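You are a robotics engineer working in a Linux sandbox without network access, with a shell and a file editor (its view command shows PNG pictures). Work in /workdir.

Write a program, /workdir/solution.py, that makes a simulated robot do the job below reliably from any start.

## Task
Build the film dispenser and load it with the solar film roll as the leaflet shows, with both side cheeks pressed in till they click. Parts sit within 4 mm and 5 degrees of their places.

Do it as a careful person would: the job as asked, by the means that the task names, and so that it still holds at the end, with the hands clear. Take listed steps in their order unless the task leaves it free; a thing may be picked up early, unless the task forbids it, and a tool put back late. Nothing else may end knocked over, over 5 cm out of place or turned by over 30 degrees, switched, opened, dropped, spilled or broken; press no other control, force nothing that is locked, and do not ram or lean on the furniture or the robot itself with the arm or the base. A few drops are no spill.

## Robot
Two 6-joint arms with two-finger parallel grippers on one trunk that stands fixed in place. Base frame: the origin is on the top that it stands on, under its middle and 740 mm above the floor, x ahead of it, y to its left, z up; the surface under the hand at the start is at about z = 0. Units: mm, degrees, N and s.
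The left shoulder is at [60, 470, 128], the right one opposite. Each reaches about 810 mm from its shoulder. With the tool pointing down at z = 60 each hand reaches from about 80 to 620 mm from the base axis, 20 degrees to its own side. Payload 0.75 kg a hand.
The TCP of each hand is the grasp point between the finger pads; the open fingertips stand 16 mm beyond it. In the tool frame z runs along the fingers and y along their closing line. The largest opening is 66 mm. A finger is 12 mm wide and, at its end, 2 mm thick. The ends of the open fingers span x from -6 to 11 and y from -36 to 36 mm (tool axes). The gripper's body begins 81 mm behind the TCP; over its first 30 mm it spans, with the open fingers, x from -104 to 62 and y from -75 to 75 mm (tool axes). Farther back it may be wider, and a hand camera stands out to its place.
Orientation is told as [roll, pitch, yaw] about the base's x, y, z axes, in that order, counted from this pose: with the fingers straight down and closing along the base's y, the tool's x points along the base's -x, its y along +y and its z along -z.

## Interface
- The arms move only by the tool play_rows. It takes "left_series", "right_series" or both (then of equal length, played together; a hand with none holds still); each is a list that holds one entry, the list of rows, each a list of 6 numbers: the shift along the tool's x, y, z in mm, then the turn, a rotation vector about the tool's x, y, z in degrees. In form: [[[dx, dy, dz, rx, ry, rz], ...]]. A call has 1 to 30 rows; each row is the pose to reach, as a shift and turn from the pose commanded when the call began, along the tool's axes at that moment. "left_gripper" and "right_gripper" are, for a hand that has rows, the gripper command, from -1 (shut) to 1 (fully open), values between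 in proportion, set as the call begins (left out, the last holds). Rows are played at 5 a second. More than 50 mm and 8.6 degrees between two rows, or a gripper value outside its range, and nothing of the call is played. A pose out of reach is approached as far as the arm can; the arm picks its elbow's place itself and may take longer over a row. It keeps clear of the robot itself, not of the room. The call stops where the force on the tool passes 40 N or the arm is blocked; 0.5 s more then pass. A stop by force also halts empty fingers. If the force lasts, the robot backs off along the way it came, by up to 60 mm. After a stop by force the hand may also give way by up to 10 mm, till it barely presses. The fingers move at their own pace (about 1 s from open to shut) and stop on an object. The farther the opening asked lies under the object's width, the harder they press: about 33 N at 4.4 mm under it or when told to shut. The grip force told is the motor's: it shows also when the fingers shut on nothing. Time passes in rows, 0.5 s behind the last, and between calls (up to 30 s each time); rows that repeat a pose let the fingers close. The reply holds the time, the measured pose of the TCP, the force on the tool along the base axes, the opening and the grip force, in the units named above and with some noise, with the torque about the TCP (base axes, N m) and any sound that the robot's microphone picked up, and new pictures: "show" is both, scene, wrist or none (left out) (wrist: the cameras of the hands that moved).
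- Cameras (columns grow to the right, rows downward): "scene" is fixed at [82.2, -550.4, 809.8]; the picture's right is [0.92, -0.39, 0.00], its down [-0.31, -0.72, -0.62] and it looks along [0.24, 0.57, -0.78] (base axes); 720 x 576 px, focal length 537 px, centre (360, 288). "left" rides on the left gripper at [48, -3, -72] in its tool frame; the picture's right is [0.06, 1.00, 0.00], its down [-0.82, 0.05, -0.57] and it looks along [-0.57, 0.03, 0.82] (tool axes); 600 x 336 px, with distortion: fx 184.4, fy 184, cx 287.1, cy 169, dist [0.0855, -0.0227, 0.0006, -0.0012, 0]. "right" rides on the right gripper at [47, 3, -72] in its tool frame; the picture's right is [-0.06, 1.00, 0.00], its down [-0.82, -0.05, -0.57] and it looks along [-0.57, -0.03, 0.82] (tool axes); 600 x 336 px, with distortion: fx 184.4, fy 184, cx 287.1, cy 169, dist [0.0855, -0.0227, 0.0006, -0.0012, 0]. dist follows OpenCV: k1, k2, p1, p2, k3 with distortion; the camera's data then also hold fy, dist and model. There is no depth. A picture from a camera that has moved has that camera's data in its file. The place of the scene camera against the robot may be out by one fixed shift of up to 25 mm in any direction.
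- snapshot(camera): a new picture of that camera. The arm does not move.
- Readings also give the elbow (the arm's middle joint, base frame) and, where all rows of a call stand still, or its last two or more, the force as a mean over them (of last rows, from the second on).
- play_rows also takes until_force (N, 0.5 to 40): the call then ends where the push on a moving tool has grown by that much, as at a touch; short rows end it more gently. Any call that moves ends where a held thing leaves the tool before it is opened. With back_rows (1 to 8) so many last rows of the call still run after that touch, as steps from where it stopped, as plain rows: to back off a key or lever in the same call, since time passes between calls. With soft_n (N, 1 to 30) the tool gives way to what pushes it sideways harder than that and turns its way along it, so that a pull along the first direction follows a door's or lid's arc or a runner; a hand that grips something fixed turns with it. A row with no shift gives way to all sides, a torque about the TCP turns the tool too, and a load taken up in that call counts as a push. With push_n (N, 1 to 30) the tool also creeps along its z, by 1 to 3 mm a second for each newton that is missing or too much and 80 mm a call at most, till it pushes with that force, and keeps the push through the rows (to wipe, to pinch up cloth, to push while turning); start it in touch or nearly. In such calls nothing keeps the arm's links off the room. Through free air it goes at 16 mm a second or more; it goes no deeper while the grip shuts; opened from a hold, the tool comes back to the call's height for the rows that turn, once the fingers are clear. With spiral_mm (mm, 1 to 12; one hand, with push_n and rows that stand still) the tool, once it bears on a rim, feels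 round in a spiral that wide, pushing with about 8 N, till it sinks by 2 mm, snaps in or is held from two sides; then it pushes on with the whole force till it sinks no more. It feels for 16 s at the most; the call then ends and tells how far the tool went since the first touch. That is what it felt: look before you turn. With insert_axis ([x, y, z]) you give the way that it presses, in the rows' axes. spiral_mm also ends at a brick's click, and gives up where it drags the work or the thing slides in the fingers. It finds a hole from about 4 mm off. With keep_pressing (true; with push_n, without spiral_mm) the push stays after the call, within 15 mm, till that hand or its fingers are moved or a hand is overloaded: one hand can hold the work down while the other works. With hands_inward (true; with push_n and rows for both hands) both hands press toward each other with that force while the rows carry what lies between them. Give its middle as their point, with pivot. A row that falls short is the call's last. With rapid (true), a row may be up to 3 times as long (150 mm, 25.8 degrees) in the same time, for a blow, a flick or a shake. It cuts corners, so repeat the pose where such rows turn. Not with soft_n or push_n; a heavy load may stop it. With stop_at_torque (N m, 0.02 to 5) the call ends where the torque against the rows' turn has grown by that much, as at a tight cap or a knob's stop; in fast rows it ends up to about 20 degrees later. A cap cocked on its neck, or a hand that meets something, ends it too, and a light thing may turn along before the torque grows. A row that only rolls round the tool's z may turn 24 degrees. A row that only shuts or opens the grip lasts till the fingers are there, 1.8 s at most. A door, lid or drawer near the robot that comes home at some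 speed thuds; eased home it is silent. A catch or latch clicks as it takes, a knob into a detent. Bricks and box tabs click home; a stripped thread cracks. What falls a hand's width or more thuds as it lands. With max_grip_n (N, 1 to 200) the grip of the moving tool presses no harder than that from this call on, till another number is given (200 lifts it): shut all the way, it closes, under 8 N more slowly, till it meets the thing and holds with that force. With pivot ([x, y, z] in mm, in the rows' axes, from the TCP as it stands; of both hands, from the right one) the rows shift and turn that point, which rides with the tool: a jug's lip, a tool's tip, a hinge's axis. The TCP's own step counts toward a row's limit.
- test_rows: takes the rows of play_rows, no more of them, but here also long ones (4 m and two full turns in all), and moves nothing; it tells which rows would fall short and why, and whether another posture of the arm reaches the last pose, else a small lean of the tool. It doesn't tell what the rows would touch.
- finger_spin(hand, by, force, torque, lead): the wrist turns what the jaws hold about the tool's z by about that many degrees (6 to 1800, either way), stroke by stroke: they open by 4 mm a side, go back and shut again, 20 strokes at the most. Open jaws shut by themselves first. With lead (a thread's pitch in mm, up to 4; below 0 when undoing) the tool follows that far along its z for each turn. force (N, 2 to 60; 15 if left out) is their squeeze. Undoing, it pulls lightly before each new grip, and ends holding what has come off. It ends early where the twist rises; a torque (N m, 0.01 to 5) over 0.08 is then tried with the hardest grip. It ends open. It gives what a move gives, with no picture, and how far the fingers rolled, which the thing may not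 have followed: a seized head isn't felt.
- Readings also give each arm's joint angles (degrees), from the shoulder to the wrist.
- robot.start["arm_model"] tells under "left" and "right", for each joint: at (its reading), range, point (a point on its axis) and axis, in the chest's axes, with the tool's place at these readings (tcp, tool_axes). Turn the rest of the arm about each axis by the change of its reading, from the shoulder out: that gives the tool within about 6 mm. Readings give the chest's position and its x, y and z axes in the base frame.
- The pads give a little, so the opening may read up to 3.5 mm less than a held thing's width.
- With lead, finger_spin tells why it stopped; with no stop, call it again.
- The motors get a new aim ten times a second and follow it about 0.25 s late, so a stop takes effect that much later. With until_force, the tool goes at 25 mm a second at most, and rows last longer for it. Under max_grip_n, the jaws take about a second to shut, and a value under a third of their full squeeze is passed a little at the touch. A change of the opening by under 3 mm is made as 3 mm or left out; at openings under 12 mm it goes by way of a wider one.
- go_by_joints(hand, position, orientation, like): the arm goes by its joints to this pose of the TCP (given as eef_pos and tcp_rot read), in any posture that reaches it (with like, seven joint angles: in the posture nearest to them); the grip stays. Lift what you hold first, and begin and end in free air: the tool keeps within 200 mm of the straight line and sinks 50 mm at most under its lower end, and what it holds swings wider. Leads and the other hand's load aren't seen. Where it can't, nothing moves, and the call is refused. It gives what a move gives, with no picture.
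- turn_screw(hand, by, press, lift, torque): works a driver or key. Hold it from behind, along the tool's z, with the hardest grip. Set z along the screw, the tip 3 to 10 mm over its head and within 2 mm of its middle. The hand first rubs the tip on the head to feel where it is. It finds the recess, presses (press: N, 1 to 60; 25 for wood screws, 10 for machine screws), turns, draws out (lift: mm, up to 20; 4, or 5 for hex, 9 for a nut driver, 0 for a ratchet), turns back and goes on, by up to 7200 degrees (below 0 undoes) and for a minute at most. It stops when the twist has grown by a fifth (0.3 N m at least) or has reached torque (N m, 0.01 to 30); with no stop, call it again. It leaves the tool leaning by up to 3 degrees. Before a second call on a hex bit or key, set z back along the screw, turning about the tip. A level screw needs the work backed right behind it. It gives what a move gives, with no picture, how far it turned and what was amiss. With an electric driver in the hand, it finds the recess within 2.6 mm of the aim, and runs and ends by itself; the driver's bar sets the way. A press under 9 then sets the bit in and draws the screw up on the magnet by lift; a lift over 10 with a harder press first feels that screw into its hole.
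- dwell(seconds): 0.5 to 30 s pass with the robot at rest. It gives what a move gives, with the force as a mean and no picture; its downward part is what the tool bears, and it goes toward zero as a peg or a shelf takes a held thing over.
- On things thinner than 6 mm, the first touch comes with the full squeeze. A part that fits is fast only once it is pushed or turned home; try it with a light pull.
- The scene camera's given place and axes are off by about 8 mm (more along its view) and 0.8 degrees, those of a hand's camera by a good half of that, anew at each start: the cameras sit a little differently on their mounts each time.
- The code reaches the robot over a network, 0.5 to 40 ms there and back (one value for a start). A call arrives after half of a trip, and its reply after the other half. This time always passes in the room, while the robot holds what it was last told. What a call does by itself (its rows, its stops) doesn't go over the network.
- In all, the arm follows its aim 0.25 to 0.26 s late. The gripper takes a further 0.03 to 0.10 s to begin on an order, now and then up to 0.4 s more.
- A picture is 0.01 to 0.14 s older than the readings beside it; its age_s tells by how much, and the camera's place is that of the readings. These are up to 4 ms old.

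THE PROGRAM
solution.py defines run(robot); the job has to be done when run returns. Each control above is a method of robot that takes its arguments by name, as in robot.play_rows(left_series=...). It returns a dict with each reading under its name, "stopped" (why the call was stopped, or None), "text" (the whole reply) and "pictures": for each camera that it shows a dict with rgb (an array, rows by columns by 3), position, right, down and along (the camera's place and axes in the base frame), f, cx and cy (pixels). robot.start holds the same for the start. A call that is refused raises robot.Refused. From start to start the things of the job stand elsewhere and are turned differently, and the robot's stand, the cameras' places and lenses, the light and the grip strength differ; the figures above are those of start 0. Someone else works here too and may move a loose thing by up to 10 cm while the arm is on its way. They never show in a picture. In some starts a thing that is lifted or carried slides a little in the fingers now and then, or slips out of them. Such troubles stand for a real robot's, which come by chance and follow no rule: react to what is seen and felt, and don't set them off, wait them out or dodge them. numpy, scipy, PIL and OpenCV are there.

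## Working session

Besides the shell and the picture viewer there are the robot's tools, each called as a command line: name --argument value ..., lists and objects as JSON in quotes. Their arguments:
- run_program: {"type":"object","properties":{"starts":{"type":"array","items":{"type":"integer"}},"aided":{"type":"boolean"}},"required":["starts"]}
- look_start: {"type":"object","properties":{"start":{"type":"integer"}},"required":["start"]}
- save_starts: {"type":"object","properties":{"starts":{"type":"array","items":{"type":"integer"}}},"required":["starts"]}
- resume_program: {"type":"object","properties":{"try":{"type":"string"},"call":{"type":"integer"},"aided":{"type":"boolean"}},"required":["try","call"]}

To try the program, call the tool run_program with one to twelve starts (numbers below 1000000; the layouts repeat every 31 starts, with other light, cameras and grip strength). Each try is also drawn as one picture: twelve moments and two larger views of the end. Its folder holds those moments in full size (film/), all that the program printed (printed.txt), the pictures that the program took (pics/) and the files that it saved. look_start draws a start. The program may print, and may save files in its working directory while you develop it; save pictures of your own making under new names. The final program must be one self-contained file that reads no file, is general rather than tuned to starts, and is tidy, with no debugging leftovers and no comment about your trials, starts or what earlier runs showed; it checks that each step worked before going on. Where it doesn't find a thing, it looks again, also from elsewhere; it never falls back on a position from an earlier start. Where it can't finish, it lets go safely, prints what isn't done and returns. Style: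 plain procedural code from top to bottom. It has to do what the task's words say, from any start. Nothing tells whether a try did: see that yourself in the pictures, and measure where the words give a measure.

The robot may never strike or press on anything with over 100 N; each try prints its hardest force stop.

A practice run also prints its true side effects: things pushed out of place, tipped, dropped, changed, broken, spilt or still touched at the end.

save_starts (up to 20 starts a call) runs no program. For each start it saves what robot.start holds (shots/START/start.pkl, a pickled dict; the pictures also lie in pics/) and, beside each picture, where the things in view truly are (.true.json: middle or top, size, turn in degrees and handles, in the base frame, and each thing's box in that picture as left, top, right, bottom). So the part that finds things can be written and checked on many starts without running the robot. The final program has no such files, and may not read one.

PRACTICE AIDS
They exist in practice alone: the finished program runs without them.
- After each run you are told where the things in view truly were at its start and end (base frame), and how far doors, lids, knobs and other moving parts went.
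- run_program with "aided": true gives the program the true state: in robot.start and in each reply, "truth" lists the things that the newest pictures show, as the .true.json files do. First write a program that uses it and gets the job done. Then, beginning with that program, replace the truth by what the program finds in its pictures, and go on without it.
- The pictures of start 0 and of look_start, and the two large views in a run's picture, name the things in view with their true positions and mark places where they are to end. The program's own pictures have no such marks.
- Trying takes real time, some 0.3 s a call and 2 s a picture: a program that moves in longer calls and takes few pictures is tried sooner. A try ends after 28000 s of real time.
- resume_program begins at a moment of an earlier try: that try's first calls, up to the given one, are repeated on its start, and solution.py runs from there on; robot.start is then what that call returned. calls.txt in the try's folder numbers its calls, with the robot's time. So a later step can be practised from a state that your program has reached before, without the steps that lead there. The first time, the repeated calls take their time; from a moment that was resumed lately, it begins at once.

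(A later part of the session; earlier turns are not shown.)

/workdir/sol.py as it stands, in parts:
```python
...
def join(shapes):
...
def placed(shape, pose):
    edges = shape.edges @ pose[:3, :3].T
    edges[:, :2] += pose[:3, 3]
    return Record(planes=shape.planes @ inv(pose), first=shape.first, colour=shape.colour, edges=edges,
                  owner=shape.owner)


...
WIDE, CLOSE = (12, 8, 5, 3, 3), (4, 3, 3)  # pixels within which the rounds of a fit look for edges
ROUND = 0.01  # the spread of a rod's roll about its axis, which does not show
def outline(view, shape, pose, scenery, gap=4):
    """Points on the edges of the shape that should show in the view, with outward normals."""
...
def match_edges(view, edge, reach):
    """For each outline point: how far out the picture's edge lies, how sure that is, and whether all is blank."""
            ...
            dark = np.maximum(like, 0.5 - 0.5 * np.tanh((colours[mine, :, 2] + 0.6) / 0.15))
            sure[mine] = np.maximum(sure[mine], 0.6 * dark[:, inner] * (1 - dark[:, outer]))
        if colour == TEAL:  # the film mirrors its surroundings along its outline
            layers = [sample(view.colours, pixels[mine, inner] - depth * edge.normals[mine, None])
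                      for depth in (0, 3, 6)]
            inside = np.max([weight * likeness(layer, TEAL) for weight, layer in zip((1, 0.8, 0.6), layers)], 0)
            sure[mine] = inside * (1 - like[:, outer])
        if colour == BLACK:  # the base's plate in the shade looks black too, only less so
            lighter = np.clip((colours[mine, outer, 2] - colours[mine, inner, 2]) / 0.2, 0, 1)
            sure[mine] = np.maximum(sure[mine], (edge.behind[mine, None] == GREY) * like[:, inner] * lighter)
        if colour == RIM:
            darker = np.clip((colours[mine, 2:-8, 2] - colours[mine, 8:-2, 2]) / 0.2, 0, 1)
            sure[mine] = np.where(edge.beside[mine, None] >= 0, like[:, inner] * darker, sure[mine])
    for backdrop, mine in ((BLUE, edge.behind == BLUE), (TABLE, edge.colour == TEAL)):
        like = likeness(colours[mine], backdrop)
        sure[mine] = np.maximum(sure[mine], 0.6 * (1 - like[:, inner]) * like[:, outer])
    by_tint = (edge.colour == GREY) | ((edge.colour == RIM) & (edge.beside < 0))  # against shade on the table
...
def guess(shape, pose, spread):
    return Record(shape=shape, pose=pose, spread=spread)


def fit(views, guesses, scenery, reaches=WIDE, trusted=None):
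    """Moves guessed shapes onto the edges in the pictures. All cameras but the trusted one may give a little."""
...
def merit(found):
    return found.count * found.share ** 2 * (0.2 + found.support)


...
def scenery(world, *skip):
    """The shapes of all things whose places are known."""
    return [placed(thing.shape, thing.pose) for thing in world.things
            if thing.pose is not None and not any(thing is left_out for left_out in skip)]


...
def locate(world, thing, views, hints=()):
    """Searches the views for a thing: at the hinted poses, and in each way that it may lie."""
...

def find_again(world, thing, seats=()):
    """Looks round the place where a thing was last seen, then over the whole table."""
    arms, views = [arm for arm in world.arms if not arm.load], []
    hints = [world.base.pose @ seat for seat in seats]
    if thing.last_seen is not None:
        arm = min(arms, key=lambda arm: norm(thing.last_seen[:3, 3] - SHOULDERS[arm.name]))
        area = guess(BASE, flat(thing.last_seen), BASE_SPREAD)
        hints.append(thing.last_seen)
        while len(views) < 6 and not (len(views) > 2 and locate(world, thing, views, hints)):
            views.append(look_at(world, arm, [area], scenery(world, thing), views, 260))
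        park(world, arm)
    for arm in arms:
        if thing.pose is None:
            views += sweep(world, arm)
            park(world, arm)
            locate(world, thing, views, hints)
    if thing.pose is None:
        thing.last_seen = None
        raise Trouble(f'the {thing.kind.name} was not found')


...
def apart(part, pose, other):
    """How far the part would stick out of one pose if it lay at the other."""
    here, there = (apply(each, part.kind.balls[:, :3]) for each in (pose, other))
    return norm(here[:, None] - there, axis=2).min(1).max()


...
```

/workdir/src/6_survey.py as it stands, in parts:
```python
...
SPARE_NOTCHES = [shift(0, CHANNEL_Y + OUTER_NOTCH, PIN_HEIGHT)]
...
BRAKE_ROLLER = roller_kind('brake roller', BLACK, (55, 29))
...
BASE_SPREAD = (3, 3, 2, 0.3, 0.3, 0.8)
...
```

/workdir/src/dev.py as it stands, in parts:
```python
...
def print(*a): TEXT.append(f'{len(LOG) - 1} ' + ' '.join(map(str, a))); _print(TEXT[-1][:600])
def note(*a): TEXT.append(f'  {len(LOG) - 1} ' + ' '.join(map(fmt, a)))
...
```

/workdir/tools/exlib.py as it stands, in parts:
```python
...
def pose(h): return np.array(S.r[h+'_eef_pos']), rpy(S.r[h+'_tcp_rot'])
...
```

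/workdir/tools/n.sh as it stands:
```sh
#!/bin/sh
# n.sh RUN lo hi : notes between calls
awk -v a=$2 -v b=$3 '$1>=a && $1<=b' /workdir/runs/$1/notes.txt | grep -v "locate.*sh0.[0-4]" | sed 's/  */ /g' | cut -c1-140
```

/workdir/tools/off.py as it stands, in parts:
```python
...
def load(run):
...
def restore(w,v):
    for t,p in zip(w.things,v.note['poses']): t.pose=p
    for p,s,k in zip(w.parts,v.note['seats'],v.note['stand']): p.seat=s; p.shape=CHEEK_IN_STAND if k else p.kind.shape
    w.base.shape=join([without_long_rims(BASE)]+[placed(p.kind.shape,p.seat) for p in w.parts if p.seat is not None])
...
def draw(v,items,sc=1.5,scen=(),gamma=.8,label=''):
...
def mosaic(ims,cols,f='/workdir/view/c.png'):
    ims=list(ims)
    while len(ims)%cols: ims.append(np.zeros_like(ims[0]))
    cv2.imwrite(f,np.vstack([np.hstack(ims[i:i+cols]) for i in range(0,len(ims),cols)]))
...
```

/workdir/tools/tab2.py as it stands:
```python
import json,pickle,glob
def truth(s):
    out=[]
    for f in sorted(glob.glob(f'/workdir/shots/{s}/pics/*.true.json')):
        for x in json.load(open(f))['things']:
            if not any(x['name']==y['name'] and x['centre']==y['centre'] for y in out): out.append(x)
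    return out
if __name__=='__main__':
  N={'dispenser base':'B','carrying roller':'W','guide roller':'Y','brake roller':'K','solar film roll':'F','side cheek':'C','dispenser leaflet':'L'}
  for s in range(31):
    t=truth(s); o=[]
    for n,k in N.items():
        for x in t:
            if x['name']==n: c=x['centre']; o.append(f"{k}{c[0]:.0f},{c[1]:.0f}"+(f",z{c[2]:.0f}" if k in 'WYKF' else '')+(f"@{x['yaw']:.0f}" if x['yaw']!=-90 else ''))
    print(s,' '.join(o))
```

```bash
cd /workdir && tools/n.sh 036_start226 355 490; echo ======; tools/n.sh 036_start208 395 660 | head -90
```

```text
 357 PLAN brake roller left 8 lean/slide/roll 0 0 0 SPARE
 360 above -0.1 0.8 -0.0 0.0 0.1 0.0 n87 b0 sh0.72 sup0.70 sd 2.3 0.2 1.7
 363 above 0.3 -0.0 0.1 -0.0 -0.0 0.0 n97 b0 sh0.73 sup0.71 sd 2.5 0.2 1.6
 366 above 0.7 0.1 0.6 -0.0 0.0 0.0 n78 b0 sh0.60 sup0.58 sd 3.0 0.2 1.3
 367 shut 21.3 0.9 0.9 -0.1 -0.2 0.1 0.2
 374 part -0.5 -0.0 0.2 0.0 0.0 0.0 n158 b0 sh0.84 sup0.86 sd 1.1 0.1 0.5
 374 base 0.3 0.1 -0.1 0.2 -0.1 -0.1 n289 b0 sh0.70 sup0.55 sd 1.0 0.2 0.3
 374 miss 1.1 -2.2 -1.8 -0.4 -0.0 -0.3
 378 part 0.2 -0.0 0.0 -0.0 0.0 -0.0 n150 b0 sh0.82 sup0.85 sd 0.9 0.1 0.5
 378 base -0.3 -0.0 0.1 -0.1 -0.0 0.0 n265 b2 sh0.72 sup0.76 sd 0.7 0.2 0.3
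 378 miss -0.4 -0.6 0.5 1.2 0.3 -0.0
 382 aside 0
 383 in -0.2 -0.2 0.6
 388 part 1.0 -0.3 -1.5 0.0 -0.2 0.0 n135 b0 sh0.88 sup0.87 sd 1.1 0.2 0.8
 388 base 0.0 0.1 0.1 0.1 -0.0 0.0 n382 b1 sh0.71 sup0.62 sd 0.6 0.2 0.3
 388 seated -0.5 -0.9 -2.6 -0.8 -0.4 -0.1
 388 forgotten
 400 locate brake roller 299.6 -63.9 44.9 0.0 -0.2 2.1 n214 b6 sh0.76 sup0.73 sd 1.3 0.7 1.3
 400 locate brake roller 664.9 249.5 52.9 0.1 -0.1 87.3 n24 b0.0 sh0.60 sup0.53 sd 7.3 6.5 3.4
 400 locate brake roller 604.0 194.7 78.3 -0.3 0.3 87.3 n31 b0.0 sh0.79 sup0.77 sd 7.3 6.4 3.1
 400 locate brake roller 290.5 -67.5 63.9 -0.0 0.3 2.1 n180 b10 sh0.64 sup0.09 sd 2.3 0.7 2.8
 401 PLAN brake roller right -976 lean/slide/roll 0 0 -6 
 404 above 0.0 -14.9 -0.1 -0.0 0.1 0.2 n73 b0 sh0.67 sup0.00 sd 5.0 0.4 1.8
 409 above 0.0 -2.0 0.0 0.0 0.0 0.4 n32 b3 sh0.44 sup0.00 sd 5.0 0.3 2.0
413 While fitting the brake roller: something is in the way of the right hand.
 426 locate brake roller 301.2 -79.0 44.9 0.0 -0.8 2.1 n87 b0 sh0.57 sup0.10 sd 3.8 0.8 5.9
 426 locate brake roller 303.1 -64.0 46.3 -0.0 1.7 2.1 n217 b3 sh0.75 sup0.17 sd 1.3 0.7 2.8
 426 locate brake roller 659.3 250.2 50.2 -0.2 0.2 83.6 n22 b0.0 sh0.56 sup0.48 sd 7.8 6.3 3.2
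 426 locate brake roller 306.3 -67.9 65.3 -0.0 1.2 2.0 n184 b20 sh0.59 sup0.18 sd 1.2 0.7 2.7
 426 locate brake roller 595.1 193.7 77.0 -1.3 1.5 83.7 n37 b0.0 sh0.90 sup0.88 sd 7.8 6.3 2.9
 426 locate brake roller 298.5 -64.3 48.8 -0.0 0.4 2.1 n230 b4 sh0.77 sup0.43 sd 1.4 0.7 1.6
 427 PLAN brake roller right -967 lean/slide/roll 0 -20 -6 
 432 above -1.4 -9.2 -0.2 0.0 0.1 3.2 n23 b5 sh0.19 sup0.19 sd 2.8 0.7 1.7
 437 above -2.2 -0.5 -0.3 -0.0 0.2 0.6 n52 b21 sh0.38 sup0.35 sd 3.0 0.4 1.6
437 While fitting the brake roller: the brake roller is not where it was.
 451 locate brake roller 300.6 -64.1 45.0 -0.0 0.6 2.3 n229 b2 sh0.72 sup0.54 sd 1.1 0.7 1.4
 451 locate brake roller 304.8 -65.4 52.8 -0.1 5.1 2.7 n184 b9 sh0.58 sup0.37 sd 1.2 0.7 1.7
 451 locate brake roller 301.5 -138.0 104.6 0.0 -0.6 2.5 n61 b25 sh0.50 sup0.34 sd 2.6 1.2 2.7
 451 locate brake roller 304.6 -77.3 42.9 -0.0 0.2 2.2 n130 b15 sh0.54 sup0.03 sd 2.3 0.8 2.9
 451 locate brake roller 305.5 -66.2 60.7 0.0 -0.2 2.3 n212 b18 sh0.60 sup0.20 sd 1.2 0.7 1.6
 452 PLAN brake roller right -959 lean/slide/roll 10 20 -12 
 455 above 0.1 -13.1 0.1 0.0 0.0 -0.3 n54 b12 sh0.52 sup0.00 sd 5.0 0.7 1.8
 461 above -0.0 -4.4 0.1 -0.0 0.0 1.3 n29 b7 sh0.52 sup0.00 sd 5.0 0.5 2.0
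466 While fitting the brake roller: something is in the way of the right hand.
 480 locate brake roller 735.6 307.3 29.0 0.7 -0.7 91.6 n25 b0.0 sh0.62 sup0.59 sd 6.8 6.4 3.7
 480 locate brake roller 290.8 -71.8 55.5 -1.5 0.1 -178.0 n174 b10 sh0.58 sup0.12 sd 2.1 0.8 2.7
 480 locate brake roller 298.4 -77.9 41.2 0.0 -0.4 2.5 n147 b4 sh0.61 sup0.13 sd 1.3 0.8 2.7
 480 locate brake roller 647.0 258.1 74.0 -2.1 2.5 81.4 n26 b0.0 sh0.55 sup0.41 sd 8.6 5.7 3.6
 480 locate brake roller 299.4 -68.6 70.0 -0.0 0.7 2.0 n194 b14 sh0.60 sup0.33 sd 1.1 0.8 2.4
 483 locate brake roller 735.6 307.3 29.0 0.7 -0.7 91.6 n25 b0.0 sh0.62 sup0.59 sd 6.8 6.4 3.7
 483 locate brake roller 299.4 -75.1 52.9 -0.0 0.1 2.3 n240 b9 sh0.65 sup0.59 sd 0.7 0.6 1.3
 483 locate brake roller 299.4 -75.2 53.0 -0.0 0.2 2.3 n233 b9 sh0.63 sup0.58 sd 0.7 0.6 1.3
 483 locate brake roller 647.0 258.1 74.0 -2.1 2.5 81.4 n26 b0.0 sh0.55 sup0.41 sd 8.6 5.7 3.6
 483 locate brake roller 299.7 -75.2 54.5 -0.0 0.0 2.3 n236 b7 sh0.64 sup0.55 sd 0.8 0.7 1.6
 484 PLAN brake roller right -907 lean/slide/roll 10 0 -24 
 488 above 1.6 0.1 -0.1 -0.0 -0.4 -5.8 n17 b10 sh0.15 sup0.14 sd 3.7 0.8 1.7
488 While fitting the brake roller: the brake roller is not where it was.
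======
 396 part 0.1 0.0 0.7 -0.0 -0.4 0.0 n123 b0 sh0.63 sup0.61 sd 1.0 0.2 0.3
 396 base -0.1 -0.0 0.0 -0.0 0.0 0.0 n480 b1 sh0.76 sup0.73 sd 1.0 0.2 0.2
 396 miss 1.2 -0.3 -0.5 0.4 -0.7 0.1
 402 part -0.0 0.0 0.0 -0.0 -0.0 0.0 n117 b0 sh0.61 sup0.59 sd 1.0 0.2 0.3
 402 base -0.0 0.0 0.0 -0.0 0.0 0.0 n498 b2 sh0.78 sup0.74 sd 1.0 0.2 0.2
 402 miss -0.8 1.9 0.8 0.2 -0.1 0.3
 408 part 0.1 -0.0 0.0 -0.0 -0.0 -0.0 n125 b0 sh0.65 sup0.62 sd 1.0 0.2 0.3
 408 base -0.1 0.0 0.0 -0.0 0.0 0.0 n487 b1 sh0.76 sup0.73 sd 1.0 0.2 0.2
 408 miss 0.7 0.5 0.3 -0.0 -0.1 0.1
 412 aside 0
 413 in 1.1 0.6 0.2
 418 part -0.3 0.0 0.1 -0.0 -0.0 -0.0 n108 b1 sh0.73 sup0.76 sd 0.9 0.2 0.7
 418 base 0.0 0.0 0.1 -0.0 -0.0 0.0 n572 b2 sh0.76 sup0.70 sd 0.8 0.3 0.3
 418 seated -2.4 -0.5 -0.6 0.0 0.3 0.2
 418 forgotten
 430 locate brake roller 258.8 -259.1 44.5 0.4 0.0 -173.8 n148 b9 sh0.52 sup0.49 sd 1.6 0.8 1.3
 432 locate brake roller 259.4 -258.8 42.9 1.3 0.1 -173.8 n202 b17 sh0.52 sup0.43 sd 1.6 0.8 2.2
 435 locate brake roller 258.6 -259.1 44.6 0.7 0.0 -173.9 n237 b15 sh0.52 sup0.45 sd 0.8 0.7 1.2
 435 locate brake roller 262.3 -267.5 107.3 0.0 -1.0 6.0 n255 b62 sh0.58 sup0.21 sd 1.3 0.9 1.9
 453 locate brake roller 259.4 -259.1 44.7 -0.1 -0.0 -173.8 n276 b18.0 sh0.50 sup0.45 sd 1.2 0.7 1.5
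 465 locate brake roller 259.8 -259.8 20.2 -0.0 0.6 6.2 n403 b35.0 sh0.59 sup0.10 sd 1.6 0.5 1.3
 465 locate brake roller 259.6 -258.8 44.4 -0.3 -0.0 -173.8 n440 b33.0 sh0.55 sup0.51 sd 0.7 0.4 0.9
465 While fitting the brake roller: the brake roller was not found.
 477 locate brake roller 244.1 -111.2 37.5 -0.0 1.3 3.6 n96 b2 sh0.70 sup0.61 sd 1.3 2.3 2.1
 477 locate brake roller 686.9 125.2 71.6 -1.1 1.2 88.4 n108 b13.0 sh0.70 sup0.28 sd 4.4 4.9 4.8
 477 locate brake roller 669.5 259.3 87.7 -0.8 0.8 89.3 n114 b17 sh0.52 sup0.22 sd 1.8 2.4 2.1
 489 locate brake roller 258.4 -247.8 58.2 -0.0 0.0 6.4 n169 b7.0 sh0.58 sup0.38 sd 0.7 0.7 1.5
 489 locate brake roller 258.3 -258.7 43.1 -0.3 -0.0 -173.7 n142 b10.0 sh0.63 sup0.55 sd 1.1 0.7 1.6
 489 locate brake roller 720.1 -667.1 42.7 -0.9 1.0 88.4 n78 b7.0 sh0.50 sup0.16 sd 3.6 4.3 3.5
 489 locate brake roller 257.6 -245.1 58.5 0.1 -1.8 6.1 n145 b4.0 sh0.55 sup0.37 sd 0.8 0.8 1.8
 489 PLAN brake roller right -976 lean/slide/roll 0 0 -12 
 493 above 0.0 -15.1 0.2 -0.0 -0.0 -0.3 n18 b36 sh0.35 sup0.00 sd 5.0 0.7 2.0
493 While fitting the brake roller: the brake roller is not where it was.
 502 locate brake roller 224.4 -258.7 9.8 0.1 -1.6 5.7 n67 b22 sh0.56 sup0.16 sd 2.5 1.6 3.4
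 502 locate brake roller 253.4 -262.9 83.5 0.0 -0.5 6.1 n138 b33 sh0.54 sup0.31 sd 1.7 1.2 2.4
 505 locate brake roller 229.2 -262.0 14.1 0.1 -0.9 6.1 n156 b18 sh0.64 sup0.28 sd 1.4 0.9 2.4
 505 locate brake roller 253.5 -257.9 55.7 0.5 0.0 -173.8 n184 b15 sh0.52 sup0.41 sd 1.2 0.8 1.4
 505 locate brake roller 253.3 -259.7 77.2 0.0 -0.5 6.1 n193 b36 sh0.50 sup0.33 sd 1.3 0.8 1.9
 507 locate brake roller 230.0 -262.0 12.8 0.0 -0.6 6.2 n149 b19 sh0.63 sup0.21 sd 1.5 0.9 2.4
 507 locate brake roller 257.1 -258.0 53.2 0.0 0.0 -173.8 n232 b11 sh0.52 sup0.37 sd 1.1 0.7 1.4
 507 locate brake roller 258.6 -257.1 50.8 0.2 0.0 -173.8 n236 b17 sh0.54 sup0.44 sd 0.9 0.7 1.3
 507 locate brake roller 40.2 311.9 45.1 -5.2 0.9 159.7 n26 b1.0 sh0.50 sup0.38 sd 8.3 6.2 3.9
 507 locate brake roller 258.2 -260.8 74.3 0.0 -0.3 6.1 n239 b41 sh0.50 sup0.21 sd 1.0 0.8 1.5
 524 locate brake roller 260.3 -256.8 48.6 0.7 0.0 -173.8 n318 b17.0 sh0.60 sup0.58 sd 0.9 0.6 1.0
 524 locate brake roller 261.3 -259.9 73.8 0.0 -0.5 6.0 n292 b50.0 sh0.50 sup0.27 sd 1.0 0.7 1.7
 538 locate brake roller 259.4 -256.0 49.3 0.2 0.0 -173.8 n460 b56.0 sh0.60 sup0.60 sd 0.6 0.5 0.9
 538 locate brake roller 259.5 -257.6 48.0 1.1 0.1 -173.8 n474 b26.0 sh0.62 sup0.63 sd 0.6 0.5 0.9
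 538 locate brake roller 678.0 -543.2 80.3 1.3 -1.2 91.9 n93 b11.0 sh0.52 sup0.14 sd 2.3 3.5 3.2
 538 PLAN brake roller right -959 lean/slide/roll 10 -20 12 
 541 above -1.8 -11.2 0.8 -0.0 0.1 -0.3 n43 b46 sh0.37 sup0.19 sd 3.5 0.7 1.8
541 While fitting the brake roller: the brake roller is not where it was.
 551 locate brake roller 260.1 -254.9 70.0 0.5 0.0 -173.8 n159 b66 sh0.51 sup0.32 sd 1.1 1.0 3.4
 553 locate brake roller 260.4 -251.5 46.9 -0.3 -0.0 -173.6 n195 b40 sh0.57 sup0.33 sd 1.2 0.9 1.7
 553 locate brake roller 259.4 -256.4 48.8 -0.0 0.0 6.3 n192 b26 sh0.55 sup0.51 sd 1.0 0.8 1.3
 557 locate brake roller 258.7 -252.5 42.7 -0.6 -0.0 -173.5 n200 b40 sh0.56 sup0.27 sd 1.3 0.9 1.4
 557 locate brake roller 257.1 -252.7 42.6 -0.0 0.2 6.4 n196 b38 sh0.57 sup0.47 sd 1.0 0.9 1.6
 587 locate brake roller 737.1 -481.3 14.6 -0.8 0.8 88.5 n74 b14.0 sh0.51 sup0.24 sd 2.3 3.1 2.3
 587 locate brake roller 259.1 -254.1 45.5 -0.5 -0.0 -173.8 n439 b50.0 sh0.61 sup0.55 sd 0.7 0.5 1.0
 587 locate brake roller 258.2 -254.2 45.5 -0.2 -0.0 -173.9 n423 b49.0 sh0.60 sup0.54 sd 0.7 0.5 1.0
 587 locate brake roller 258.4 -254.0 44.6 -0.0 0.4 6.2 n347 b64.0 sh0.52 sup0.46 sd 0.8 0.5 1.1
 587 locate brake roller 258.5 -248.8 63.6 0.0 -0.5 6.2 n452 b65.0 sh0.52 sup0.40 sd 0.5 0.5 1.0
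 587 PLAN brake roller right -930 lean/slide/roll 0 20 -12 
 591 above 3.0 -8.9 1.0 -0.0 -0.1 0.3 n50 b37 sh0.48 sup0.00 sd 4.0 0.6 1.8
591 While fitting the brake roller: the brake roller is not where it was.
 602 locate brake roller 205.3 -262.2 126.1 0.1 -1.7 6.1 n246 b59 sh0.69 sup0.26 sd 1.1 0.8 2.1
 602 locate brake roller 298.1 -252.2 129.0 -1.4 -0.1 -173.6 n258 b61 sh0.68 sup0.26 sd 1.5 0.7 2.0
 602 locate brake roller 260.0 -258.7 45.1 -0.8 -0.0 -173.8 n235 b6 sh0.77 sup0.77 sd 1.4 0.7 1.5
 602 locate brake roller 218.9 -260.9 128.9 0.1 -0.7 6.2 n249 b53 sh0.68 sup0.24 sd 1.6 0.7 2.0
 602 locate brake roller 212.4 -261.7 130.3 0.0 -0.5 6.2 n248 b54 sh0.68 sup0.21 sd 1.5 0.7 2.0
 604 PLAN brake roller right -947 lean/slide/roll 10 0 12 
 607 above 0.7 -0.8 0.4 0.0 0.0 -0.4 n24 b14 sh0.23 sup0.20 sd 2.9 1.2 1.8
607 While fitting the brake roller: the brake roller is not where it was.
 617 locate brake roller 262.2 -254.5 60.0 0.3 0.0 -173.8 n153 b16 sh0.51 sup0.26 sd 1.2 0.9 2.0
 617 locate brake roller 262.4 -254.5 60.1 0.4 0.0 -173.8 n153 b21 sh0.51 sup0.26 sd 1.1 0.9 1.9
 619 locate brake roller 262.1 -253.4 60.3 0.6 0.0 -173.8 n198 b32 sh0.51 sup0.24 sd 1.1 0.8 1.8
 619 locate brake roller 260.9 -253.0 58.8 0.5 0.0 -173.8 n200 b26 sh0.52 sup0.31 sd 1.1 0.8 1.7
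 621 locate brake roller 257.9 -253.6 58.9 -0.4 -0.0 -173.7 n262 b28 sh0.54 sup0.34 sd 0.9 0.6 1.4
 621 locate brake roller 258.1 -253.6 58.7 -0.3 -0.0 -173.7 n263 b28 sh0.54 sup0.27 sd 0.8 0.6 1.4
 621 locate brake roller 257.9 -254.1 62.4 -0.0 0.1 6.3 n256 b39 sh0.50 sup0.30 sd 0.8 0.6 1.4
 637 locate brake roller 257.8 -253.6 57.0 -0.1 -0.0 -173.7 n294 b30.0 sh0.51 sup0.24 sd 0.9 0.6 1.4
 637 locate brake roller 256.6 -254.1 51.6 -0.6 -0.0 -173.7 n318 b28.0 sh0.57 sup0.40 sd 0.8 0.6 1.0
 649 locate brake roller 258.2 -262.3 22.3 -0.1 1.9 6.0 n360 b31.0 sh0.58 sup0.15 sd 2.2 0.5 1.3
 649 locate brake roller 258.1 -255.3 51.3 -0.6 -0.0 -173.7 n434 b36.0 sh0.55 sup0.41 sd 0.6 0.5 0.9
 649 locate brake roller 257.3 -255.4 50.9 -0.5 -0.0 -173.7 n430 b38.0 sh0.54 sup0.43 sd 0.6 0.4 0.9
 649 locate brake roller 258.4 -251.1 63.1 -0.0 0.5 6.4 n452 b53.0 sh0.51 sup0.41 sd 0.5 0.5 1.0
649 While fitting the brake roller: the brake roller was not found.
```

```bash
cd /workdir/tools && cat > t30.py <<'EOF'
from off import *
ims=[]
for run,calls in (('036_start208',(424,427,430,432,493,541)),('036_start226',(404,409,432))):
  w,V=load(run)
  for c in calls:
    v=min(V,key=lambda v:abs(v.call-c))
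    restore(w,v); b=w.base.pose
    base,=fit([v],[guess(w.base.shape,b,BASE_SPREAD)],[],WIDE,v); P=base.pose@SPARE_NOTCHES[0]
    sc=[placed(w.base.shape,base.pose)]
    e=outline(v,BRAKE_ROLLER.shape,P,sc); r,q,bl=match_edges(v,e,3)
    print(v.call,len(r),((q>.25)&(abs(r)<1.2)).mean().round(2),bl.sum(),np.bincount(e.behind,minlength=9),base.change,base.count,round(base.share,2))
    im=draw(v,[(BRAKE_ROLLER.shape,P,sc)],2,gamma=.6)
    c=(e.pixels.mean(0)*2).astype(int) if len(r) else np.array([600,300]); x=int(np.clip(c[0]-250,0,700)); y=int(np.clip(c[1]-200,0,272))
    ims.append(im[y:y+400,x:x+500])
mosaic(ims,3)
EOF
./py t30.py
```

```text
423 86 0.64 5 [71  2  0 13  0  0  0  0  0] [-1.94 -0.86  1.86  0.24  0.14  0.16] 263 0.86
426 98 0.58 0 [78  4  0 16  0  0  0  0  0] [-0.52 -0.59  0.76  0.38 -0.05  0.  ] 183 0.78
430 98 0.23 3 [79  5  0 14  0  0  0  0  0] [-0.8  -0.69  0.43 -0.01  0.1  -0.  ] 151 0.87
432 97 0.58 7 [85  3  0  9  0  0  0  0  0] [-1.42 -0.6   1.54  0.38 -0.08  0.12] 173 0.75
493 117 0.7 3 [95  2  0 19  0  0  0  1  0] [-1.6  -0.46  1.32  0.06  0.07  0.08] 219 0.72
541 115 0.56 1 [90  2  0 22  0  0  0  1  0] [ 0.2   0.06  2.16  0.13 -0.13  0.05] 192 0.64
404 118 0.64 0 [95  2  0 20  0  0  0  1  0] [ 0.44  1.23  2.65  0.3   0.25 -0.07] 228 0.71
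409 115 0.7 0 [85  4  0 24  0  0  0  2  0] [-0.7   1.26  2.26  0.25  0.16 -0.08] 174 0.68
432 118 0.53 0 [97  2  0 18  0  0  0  1  0] [-0.76  1.32  2.06 -0.15  0.28 -0.26] 240 0.75
```

View /workdir/view/c.png

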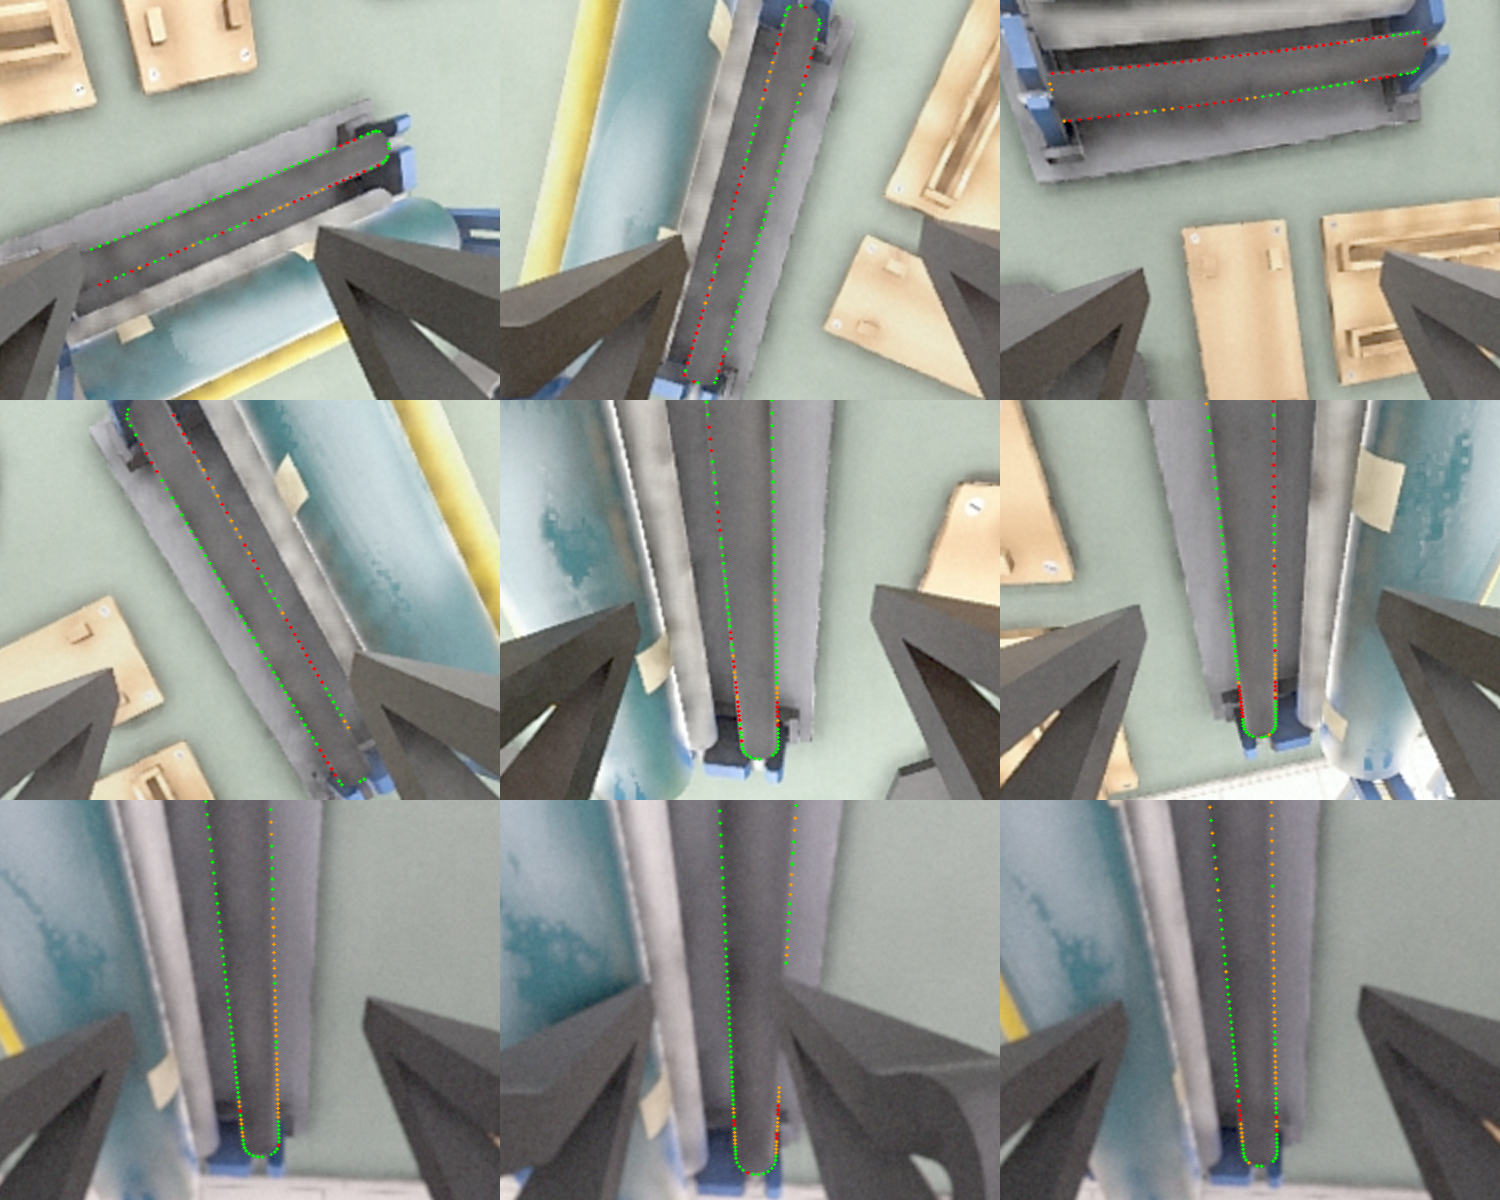

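```bash
cd /workdir/tools && cat > t33.py <<'EOF'
from off import *
import sol, inspect
src=inspect.getsource(sol.match_edges)
def variant(k):
    s=src
    if k: s=s.replace("np.clip((colours[mine, outer, 2] - colours[mine, inner, 2]) / 0.2, 0, 1)","np.clip(abs(colours[mine, outer, 2] - colours[mine, inner, 2]) / 0.2, 0, 1)")
    exec(s,sol.__dict__)
run=sys.argv[1]
w,V=load(run); p=w.parts[-1]
groups=[];cur=[];checks=[]
for v in V:
    if not v.note or v.note['seats'][-2] is None: continue
    wh=v.note['where']
    if 'find_again' in wh and 'look_at' in wh:
        cur.append(v)
        if len(cur)==3: groups.append(cur)
    else:
        cur=[]
    if 'check_place' in wh and groups: checks.append(v)
def s(f,P): 
    return f'[{apart(p,f.pose,P):4.1f} n{f.count} sh{f.share:.2f} su{f.support:.2f} m{merit(f):.0f}]'
for g in groups[:7]:
    g=g[:3]; restore(w,g[0]); p.pose=None; P=w.base.pose@SPARE_NOTCHES[0]; o=scenery(w,p); line=f'{g[0].call} '
    for k in (0,1):
        variant(k)
        a,=fit(g,[guess(p.shape,P,(12,8,8,ROUND,3,3))],o); b,=fit(g,[guess(p.shape,P,(3,1,1,ROUND,.5,.5))],o,CLOSE)
        locate(w,p,g); c='none' if p.pose is None else f'{apart(p,p.pose,P):.0f}'; p.pose=None
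        line+=f' | wide{s(a,P)} close{s(b,P)} search {c}'
    print(line)
for v in checks[:7]:
    restore(w,v); P=w.base.pose@SPARE_NOTCHES[0]; o=scenery(w,p); line=f'check {v.call} '
    for k in (0,1):
        variant(k)
        a,=fit([v],[guess(p.shape,P,p.kind.spread_at_rest)],o,(24,16,10,6,3,3),v); b,=fit([v],[guess(p.shape,P,p.kind.spread_at_rest)],o,CLOSE,v)
        line+=f' | wide{s(a,P)} close{s(b,P)}'
    c,=fit([v],[guess(join([w.base.shape,placed(p.shape,SPARE_NOTCHES[0])]),w.base.pose,BASE_SPREAD)],[],WIDE,v); c.pose=c.pose@SPARE_NOTCHES[0]
    print(line,'joint',s(c,P))
EOF
for r in 035_start226 036_start226 036_start208; do (./py t33.py $r > /tmp/$r.txt 2>&1 &) ; done; sleep 100; for r in 035_start226 036_start226 036_start208; do echo $r; cat /tmp/$r.txt; done
```

```text
035_start226
425  | wide[ 1.8 n230 sh0.83 su0.63 m131] close[ 0.8 n222 sh0.83 su0.46 m100] search 21 | wide[ 2.0 n232 sh0.84 su0.66 m142] close[ 0.8 n228 sh0.85 su0.52 m119] search 22
036_start226
393  | wide[ 2.6 n214 sh0.76 su0.73 m116] close[ 1.6 n208 sh0.76 su0.63 m98] search none | wide[17.6 n203 sh0.69 su0.50 m67] close[ 1.5 n225 sh0.82 su0.72 m139] search none
419  | wide[ 7.8 n217 sh0.75 su0.17 m45] close[ 2.0 n221 sh0.80 su0.40 m86] search 7 | wide[12.1 n207 sh0.67 su0.35 m51] close[ 2.0 n233 sh0.85 su0.41 m102] search 9
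444  | wide[21.9 n184 sh0.58 su0.37 m35] close[ 1.4 n215 sh0.71 su0.41 m66] search none | wide[17.4 n213 sh0.68 su0.40 m60] close[ 1.3 n247 sh0.83 su0.48 m114] search none
473  | wide[25.1 n155 sh0.49 su0.49 m26] close[ 1.7 n197 sh0.69 su0.61 m75] search none | wide[25.0 n195 sh0.60 su0.35 m38] close[ 2.0 n226 sh0.79 su0.71 m129] search none
492  | wide[19.9 n189 sh0.65 su0.44 m51] close[ 1.8 n167 sh0.64 su0.52 m50] search 22 | wide[19.2 n183 sh0.62 su0.39 m42] close[ 1.9 n184 sh0.71 su0.64 m77] search 22
515  | wide[14.6 n204 sh0.65 su0.40 m52] close[ 1.6 n209 sh0.73 su0.83 m115] search none | wide[14.6 n207 sh0.66 su0.40 m55] close[ 1.8 n237 sh0.83 su0.87 m176] search none
531  | wide[ 3.6 n265 sh0.84 su0.84 m194] close[ 1.6 n247 sh0.81 su0.51 m115] search 3 | wide[ 3.5 n273 sh0.87 su0.84 m214] close[ 1.6 n255 sh0.84 su0.51 m127] search 4
check 404  | wide[16.1 n53 sh0.61 su0.00 m4] close[ 3.0 n90 sh0.83 su0.84 m64] | wide[13.3 n23 sh0.22 su0.21 m0] close[ 2.9 n94 sh0.85 su0.86 m73] joint [ 3.6 n250 sh0.57 su0.54 m60]
check 409  | wide[ 2.9 n86 sh0.81 su0.82 m58] close[ 2.9 n86 sh0.81 su0.82 m58] | wide[ 2.3 n91 sh0.86 su0.87 m71] close[ 2.4 n90 sh0.85 su0.86 m69] joint [ 3.0 n208 sh0.57 su0.51 m47]
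check 432  | wide[13.9 n81 sh0.71 su0.00 m8] close[ 2.8 n98 sh0.88 su0.88 m81] | wide[16.5 n40 sh0.35 su0.35 m3] close[ 2.9 n100 sh0.89 su0.90 m88] joint [ 3.0 n263 sh0.60 su0.56 m72]
check 437  | wide[ 1.1 n51 sh0.38 su0.36 m4] close[ 3.4 n108 sh0.86 su0.87 m86] | wide[ 9.7 n29 sh0.22 su0.22 m1] close[ 3.3 n113 sh0.90 su0.91 m102] joint [ 3.5 n213 sh0.55 su0.51 m46]
check 455  | wide[14.3 n56 sh0.54 su0.00 m3] close[ 4.1 n77 sh0.74 su0.75 m40] | wide[17.0 n32 sh0.30 su0.30 m1] close[ 4.1 n84 sh0.81 su0.81 m55] joint [ 3.3 n204 sh0.55 su0.50 m43]
check 461  | wide[ 3.1 n77 sh0.83 su0.83 m55] close[ 3.1 n77 sh0.83 su0.83 m55] | wide[ 2.9 n84 sh0.90 su0.90 m76] close[ 2.9 n84 sh0.90 su0.90 m76] joint [ 3.0 n152 sh0.54 su0.52 m32]
check 488  | wide[11.7 n52 sh0.48 su0.00 m2] close[ 1.6 n63 sh0.59 su0.59 m17] | wide[11.6 n45 sh0.45 su0.00 m2] close[ 1.5 n90 sh0.78 su0.77 m54] joint [ 3.7 n208 sh0.54 su0.50 m42]
036_start208
423  | wide[ 2.4 n148 sh0.52 su0.49 m27] close[ 0.9 n149 sh0.51 su0.66 m33] search none | wide[ 2.3 n225 sh0.79 su0.56 m107] close[ 1.1 n227 sh0.79 su0.61 m114] search 29
497  | wide[16.4 n116 sh0.47 su0.34 m14] close[ 1.0 n116 sh0.49 su0.53 m20] search none | wide[15.8 n178 sh0.73 su0.67 m81] close[ 1.4 n200 sh0.82 su0.61 m109] search none
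545  | wide[33.2 n129 sh0.43 su0.18 m9] close[ 1.0 n135 sh0.52 su0.45 m24] search none | wide[ 3.0 n206 sh0.76 su0.61 m97] close[ 0.8 n204 sh0.78 su0.58 m97] search none
595  | wide[ 3.9 n235 sh0.77 su0.77 m135] close[ 1.2 n239 sh0.75 su0.62 m111] search none | wide[ 4.5 n256 sh0.84 su0.77 m175] close[ 1.5 n258 sh0.82 su0.78 m169] search 97
611  | wide[19.1 n153 sh0.51 su0.26 m18] close[ 1.3 n133 sh0.52 su0.46 m23] search none | wide[ 3.8 n197 sh0.74 su0.51 m77] close[ 1.3 n192 sh0.75 su0.49 m74] search none
check 493  | wide[ 2.2 n76 sh0.70 su0.71 m34] close[ 2.1 n75 sh0.69 su0.70 m32] | wide[ 8.8 n41 sh0.36 su0.35 m3] close[ 1.9 n94 sh0.82 su0.81 m64] joint [ 2.2 n225 sh0.54 su0.53 m47]
check 541  | wide[13.8 n2 sh0.04 su0.00 m0] close[ 3.9 n74 sh0.70 su0.70 m33] | wide[11.9 n32 sh0.30 su0.28 m1] close[ 2.1 n100 sh0.92 su0.92 m95] joint [ 2.6 n211 sh0.51 su0.49 m38]
check 591  | wide[17.7 n19 sh0.19 su0.00 m0] close[ 1.9 n75 sh0.72 su0.73 m36] | wide[12.4 n27 sh0.25 su0.26 m1] close[ 1.8 n89 sh0.79 su0.79 m55] joint [ 1.7 n232 sh0.57 su0.55 m56]
check 607  | wide[ 2.3 n53 sh0.50 su0.50 m10] close[ 2.2 n55 sh0.51 su0.52 m10] | wide[13.7 n34 sh0.32 su0.32 m2] close[ 2.5 n102 sh0.95 su0.96 m107] joint [ 2.5 n203 sh0.50 su0.49 m35]
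check 677  | wide[ 1.2 n94 sh0.72 su0.69 m44] close[ 1.2 n92 sh0.71 su0.39 m28] | wide[ 8.0 n53 sh0.41 su0.40 m5] close[ 1.5 n112 sh0.87 su0.38 m49] joint [ 1.7 n276 sh0.58 su0.56 m71]
check 682  | wide[ 1.3 n91 sh0.67 su0.68 m36] close[ 2.0 n106 sh0.77 su0.78 m62] | wide[ 1.2 n119 sh0.83 su0.83 m84] close[ 1.2 n119 sh0.83 su0.83 m84] joint [ 3.4 n163 sh0.45 su0.41 m20]
check 685  | wide[ 1.8 n114 sh0.73 su0.46 m40] close[ 2.0 n113 sh0.73 su0.60 m48] | wide[ 1.6 n127 sh0.84 su0.41 m54] close[ 1.5 n126 sh0.82 su0.64 m72] joint [ 3.0 n126 sh0.40 su0.39 m12]
```

```bash
cd /workdir/tools && cat > t34.py <<'EOF'
from off import *
import sol, inspect
src=inspect.getsource(sol.match_edges)
old="np.clip((colours[mine, outer, 2] - colours[mine, inner, 2]) / 0.2, 0, 1)"
def variant(k):
    exec(src.replace(old,["0",old,"np.clip(abs(colours[mine, outer, 2] - colours[mine, inner, 2]) / 0.2, 0, 1)"][k]),sol.__dict__)
for run in sys.argv[1:]:
    w,V=load(run); p=w.parts[-1]
    # the brake roller is held high or lies in its rack, the film is in
    g=[v for v in V if v.note and v.note['seats'][-2] is not None and 'check_place' not in v.note['where']][:1]
    i=V.index(g[0]) if False else next(k for k,v in enumerate(V) if v is g[0])
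    film=[v for v in V if v.note and v.note['seats'][-2] is None][-2:]
    later=[v for v in V if v.note and v.note['seats'][-2] is not None and 'put_in' in v.note['where']][:3]
    g=film+later
    restore(w,later[0]); p.pose=None; P=w.base.pose@SPARE_NOTCHES[0]; o=scenery(w,p); line=run[4:]
    for k in (0,1,2):
        variant(k); L=[]
        sol.report=lambda t,f,a=0:L.append(f)
        b,=fit(g,[guess(p.shape,P,(12,8,8,ROUND,3,3))],o,CLOSE)
        locate(w,p,g,[P]); p.pose=None
        ok=[f for f in L if f.count>110 and f.share>.6 and f.support>.35 and (inv(w.base.pose)@f.pose)[2,3]<100 and norm((inv(w.base.pose)@f.pose)[:2,3])<150]
        line+=f' | n{b.count} sh{b.share:.2f} su{b.support:.2f} '+' '.join(f'FALSE{(inv(w.base.pose)@f.pose)[:3,3].round()}sh{f.share:.2f}m{merit(f):.0f}' for f in ok)
    print(line,flush=True)
EOF
nproc; R=$(cd ../runs; ls -d 031_* 029_*); echo $R | tr ' ' '\n' | xargs -P 4 -n 6 ./py t34.py 2>&1 | cut -c1-250
```

```text
2
Still running in the background as job /tmp/bash_jobs.1000/035ffa2be44b (pid 13344).
```

```bash
cat /tmp/bash_jobs.1000/035ffa2be44b/stdout /tmp/bash_jobs.1000/035ffa2be44b/stderr
```

```text
2
start113 | n5 sh0.03 su0.02  | n8 sh0.04 su0.03  | n22 sh0.12 su0.00 
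start128 | n22 sh0.12 su0.06  | n21 sh0.11 su0.10  | n23 sh0.12 su0.11 
start100 | n51 sh0.17 su0.14  | n45 sh0.16 su0.14  | n70 sh0.23 su0.18 
start163 | n13 sh0.08 su0.04  | n9 sh0.05 su0.03  | n15 sh0.08 su0.05 
xargs: ./py: terminated by signal 9
xargs: ./py: terminated by signal 9
start131 | n23 sh0.07 su0.06  | n22 sh0.07 su0.06  | n48 sh0.16 su0.13 
start165 | n10 sh0.04 su0.03  | n15 sh0.07 su0.06  | n44 sh0.18 su0.05 
start140 | n14 sh0.07 su0.05  | n14 sh0.07 su0.00  | n20 sh0.10 su0.00 
start166 | n64 sh0.23 su0.17  | n65 sh0.23 su0.19  | n86 sh0.30 su0.30 
start146 | n36 sh0.14 su0.11  | n44 sh0.17 su0.12  | n43 sh0.16 su0.10 
start169 | n10 sh0.04 su0.02  | n13 sh0.05 su0.03  | n18 sh0.07 su0.05 
start148 | n29 sh0.09 su0.05  | n33 sh0.11 su0.06  | n38 sh0.13 su0.07 
start177 | n64 sh0.25 su0.20  | n65 sh0.25 su0.21  | n70 sh0.28 su0.23 
start160 | n38 sh0.19 su0.03  | n39 sh0.19 su0.08  | n39 sh0.19 su0.03 
start181 | n17 sh0.06 su0.02  | n47 sh0.16 su0.13  | n26 sh0.10 su0.07 
```

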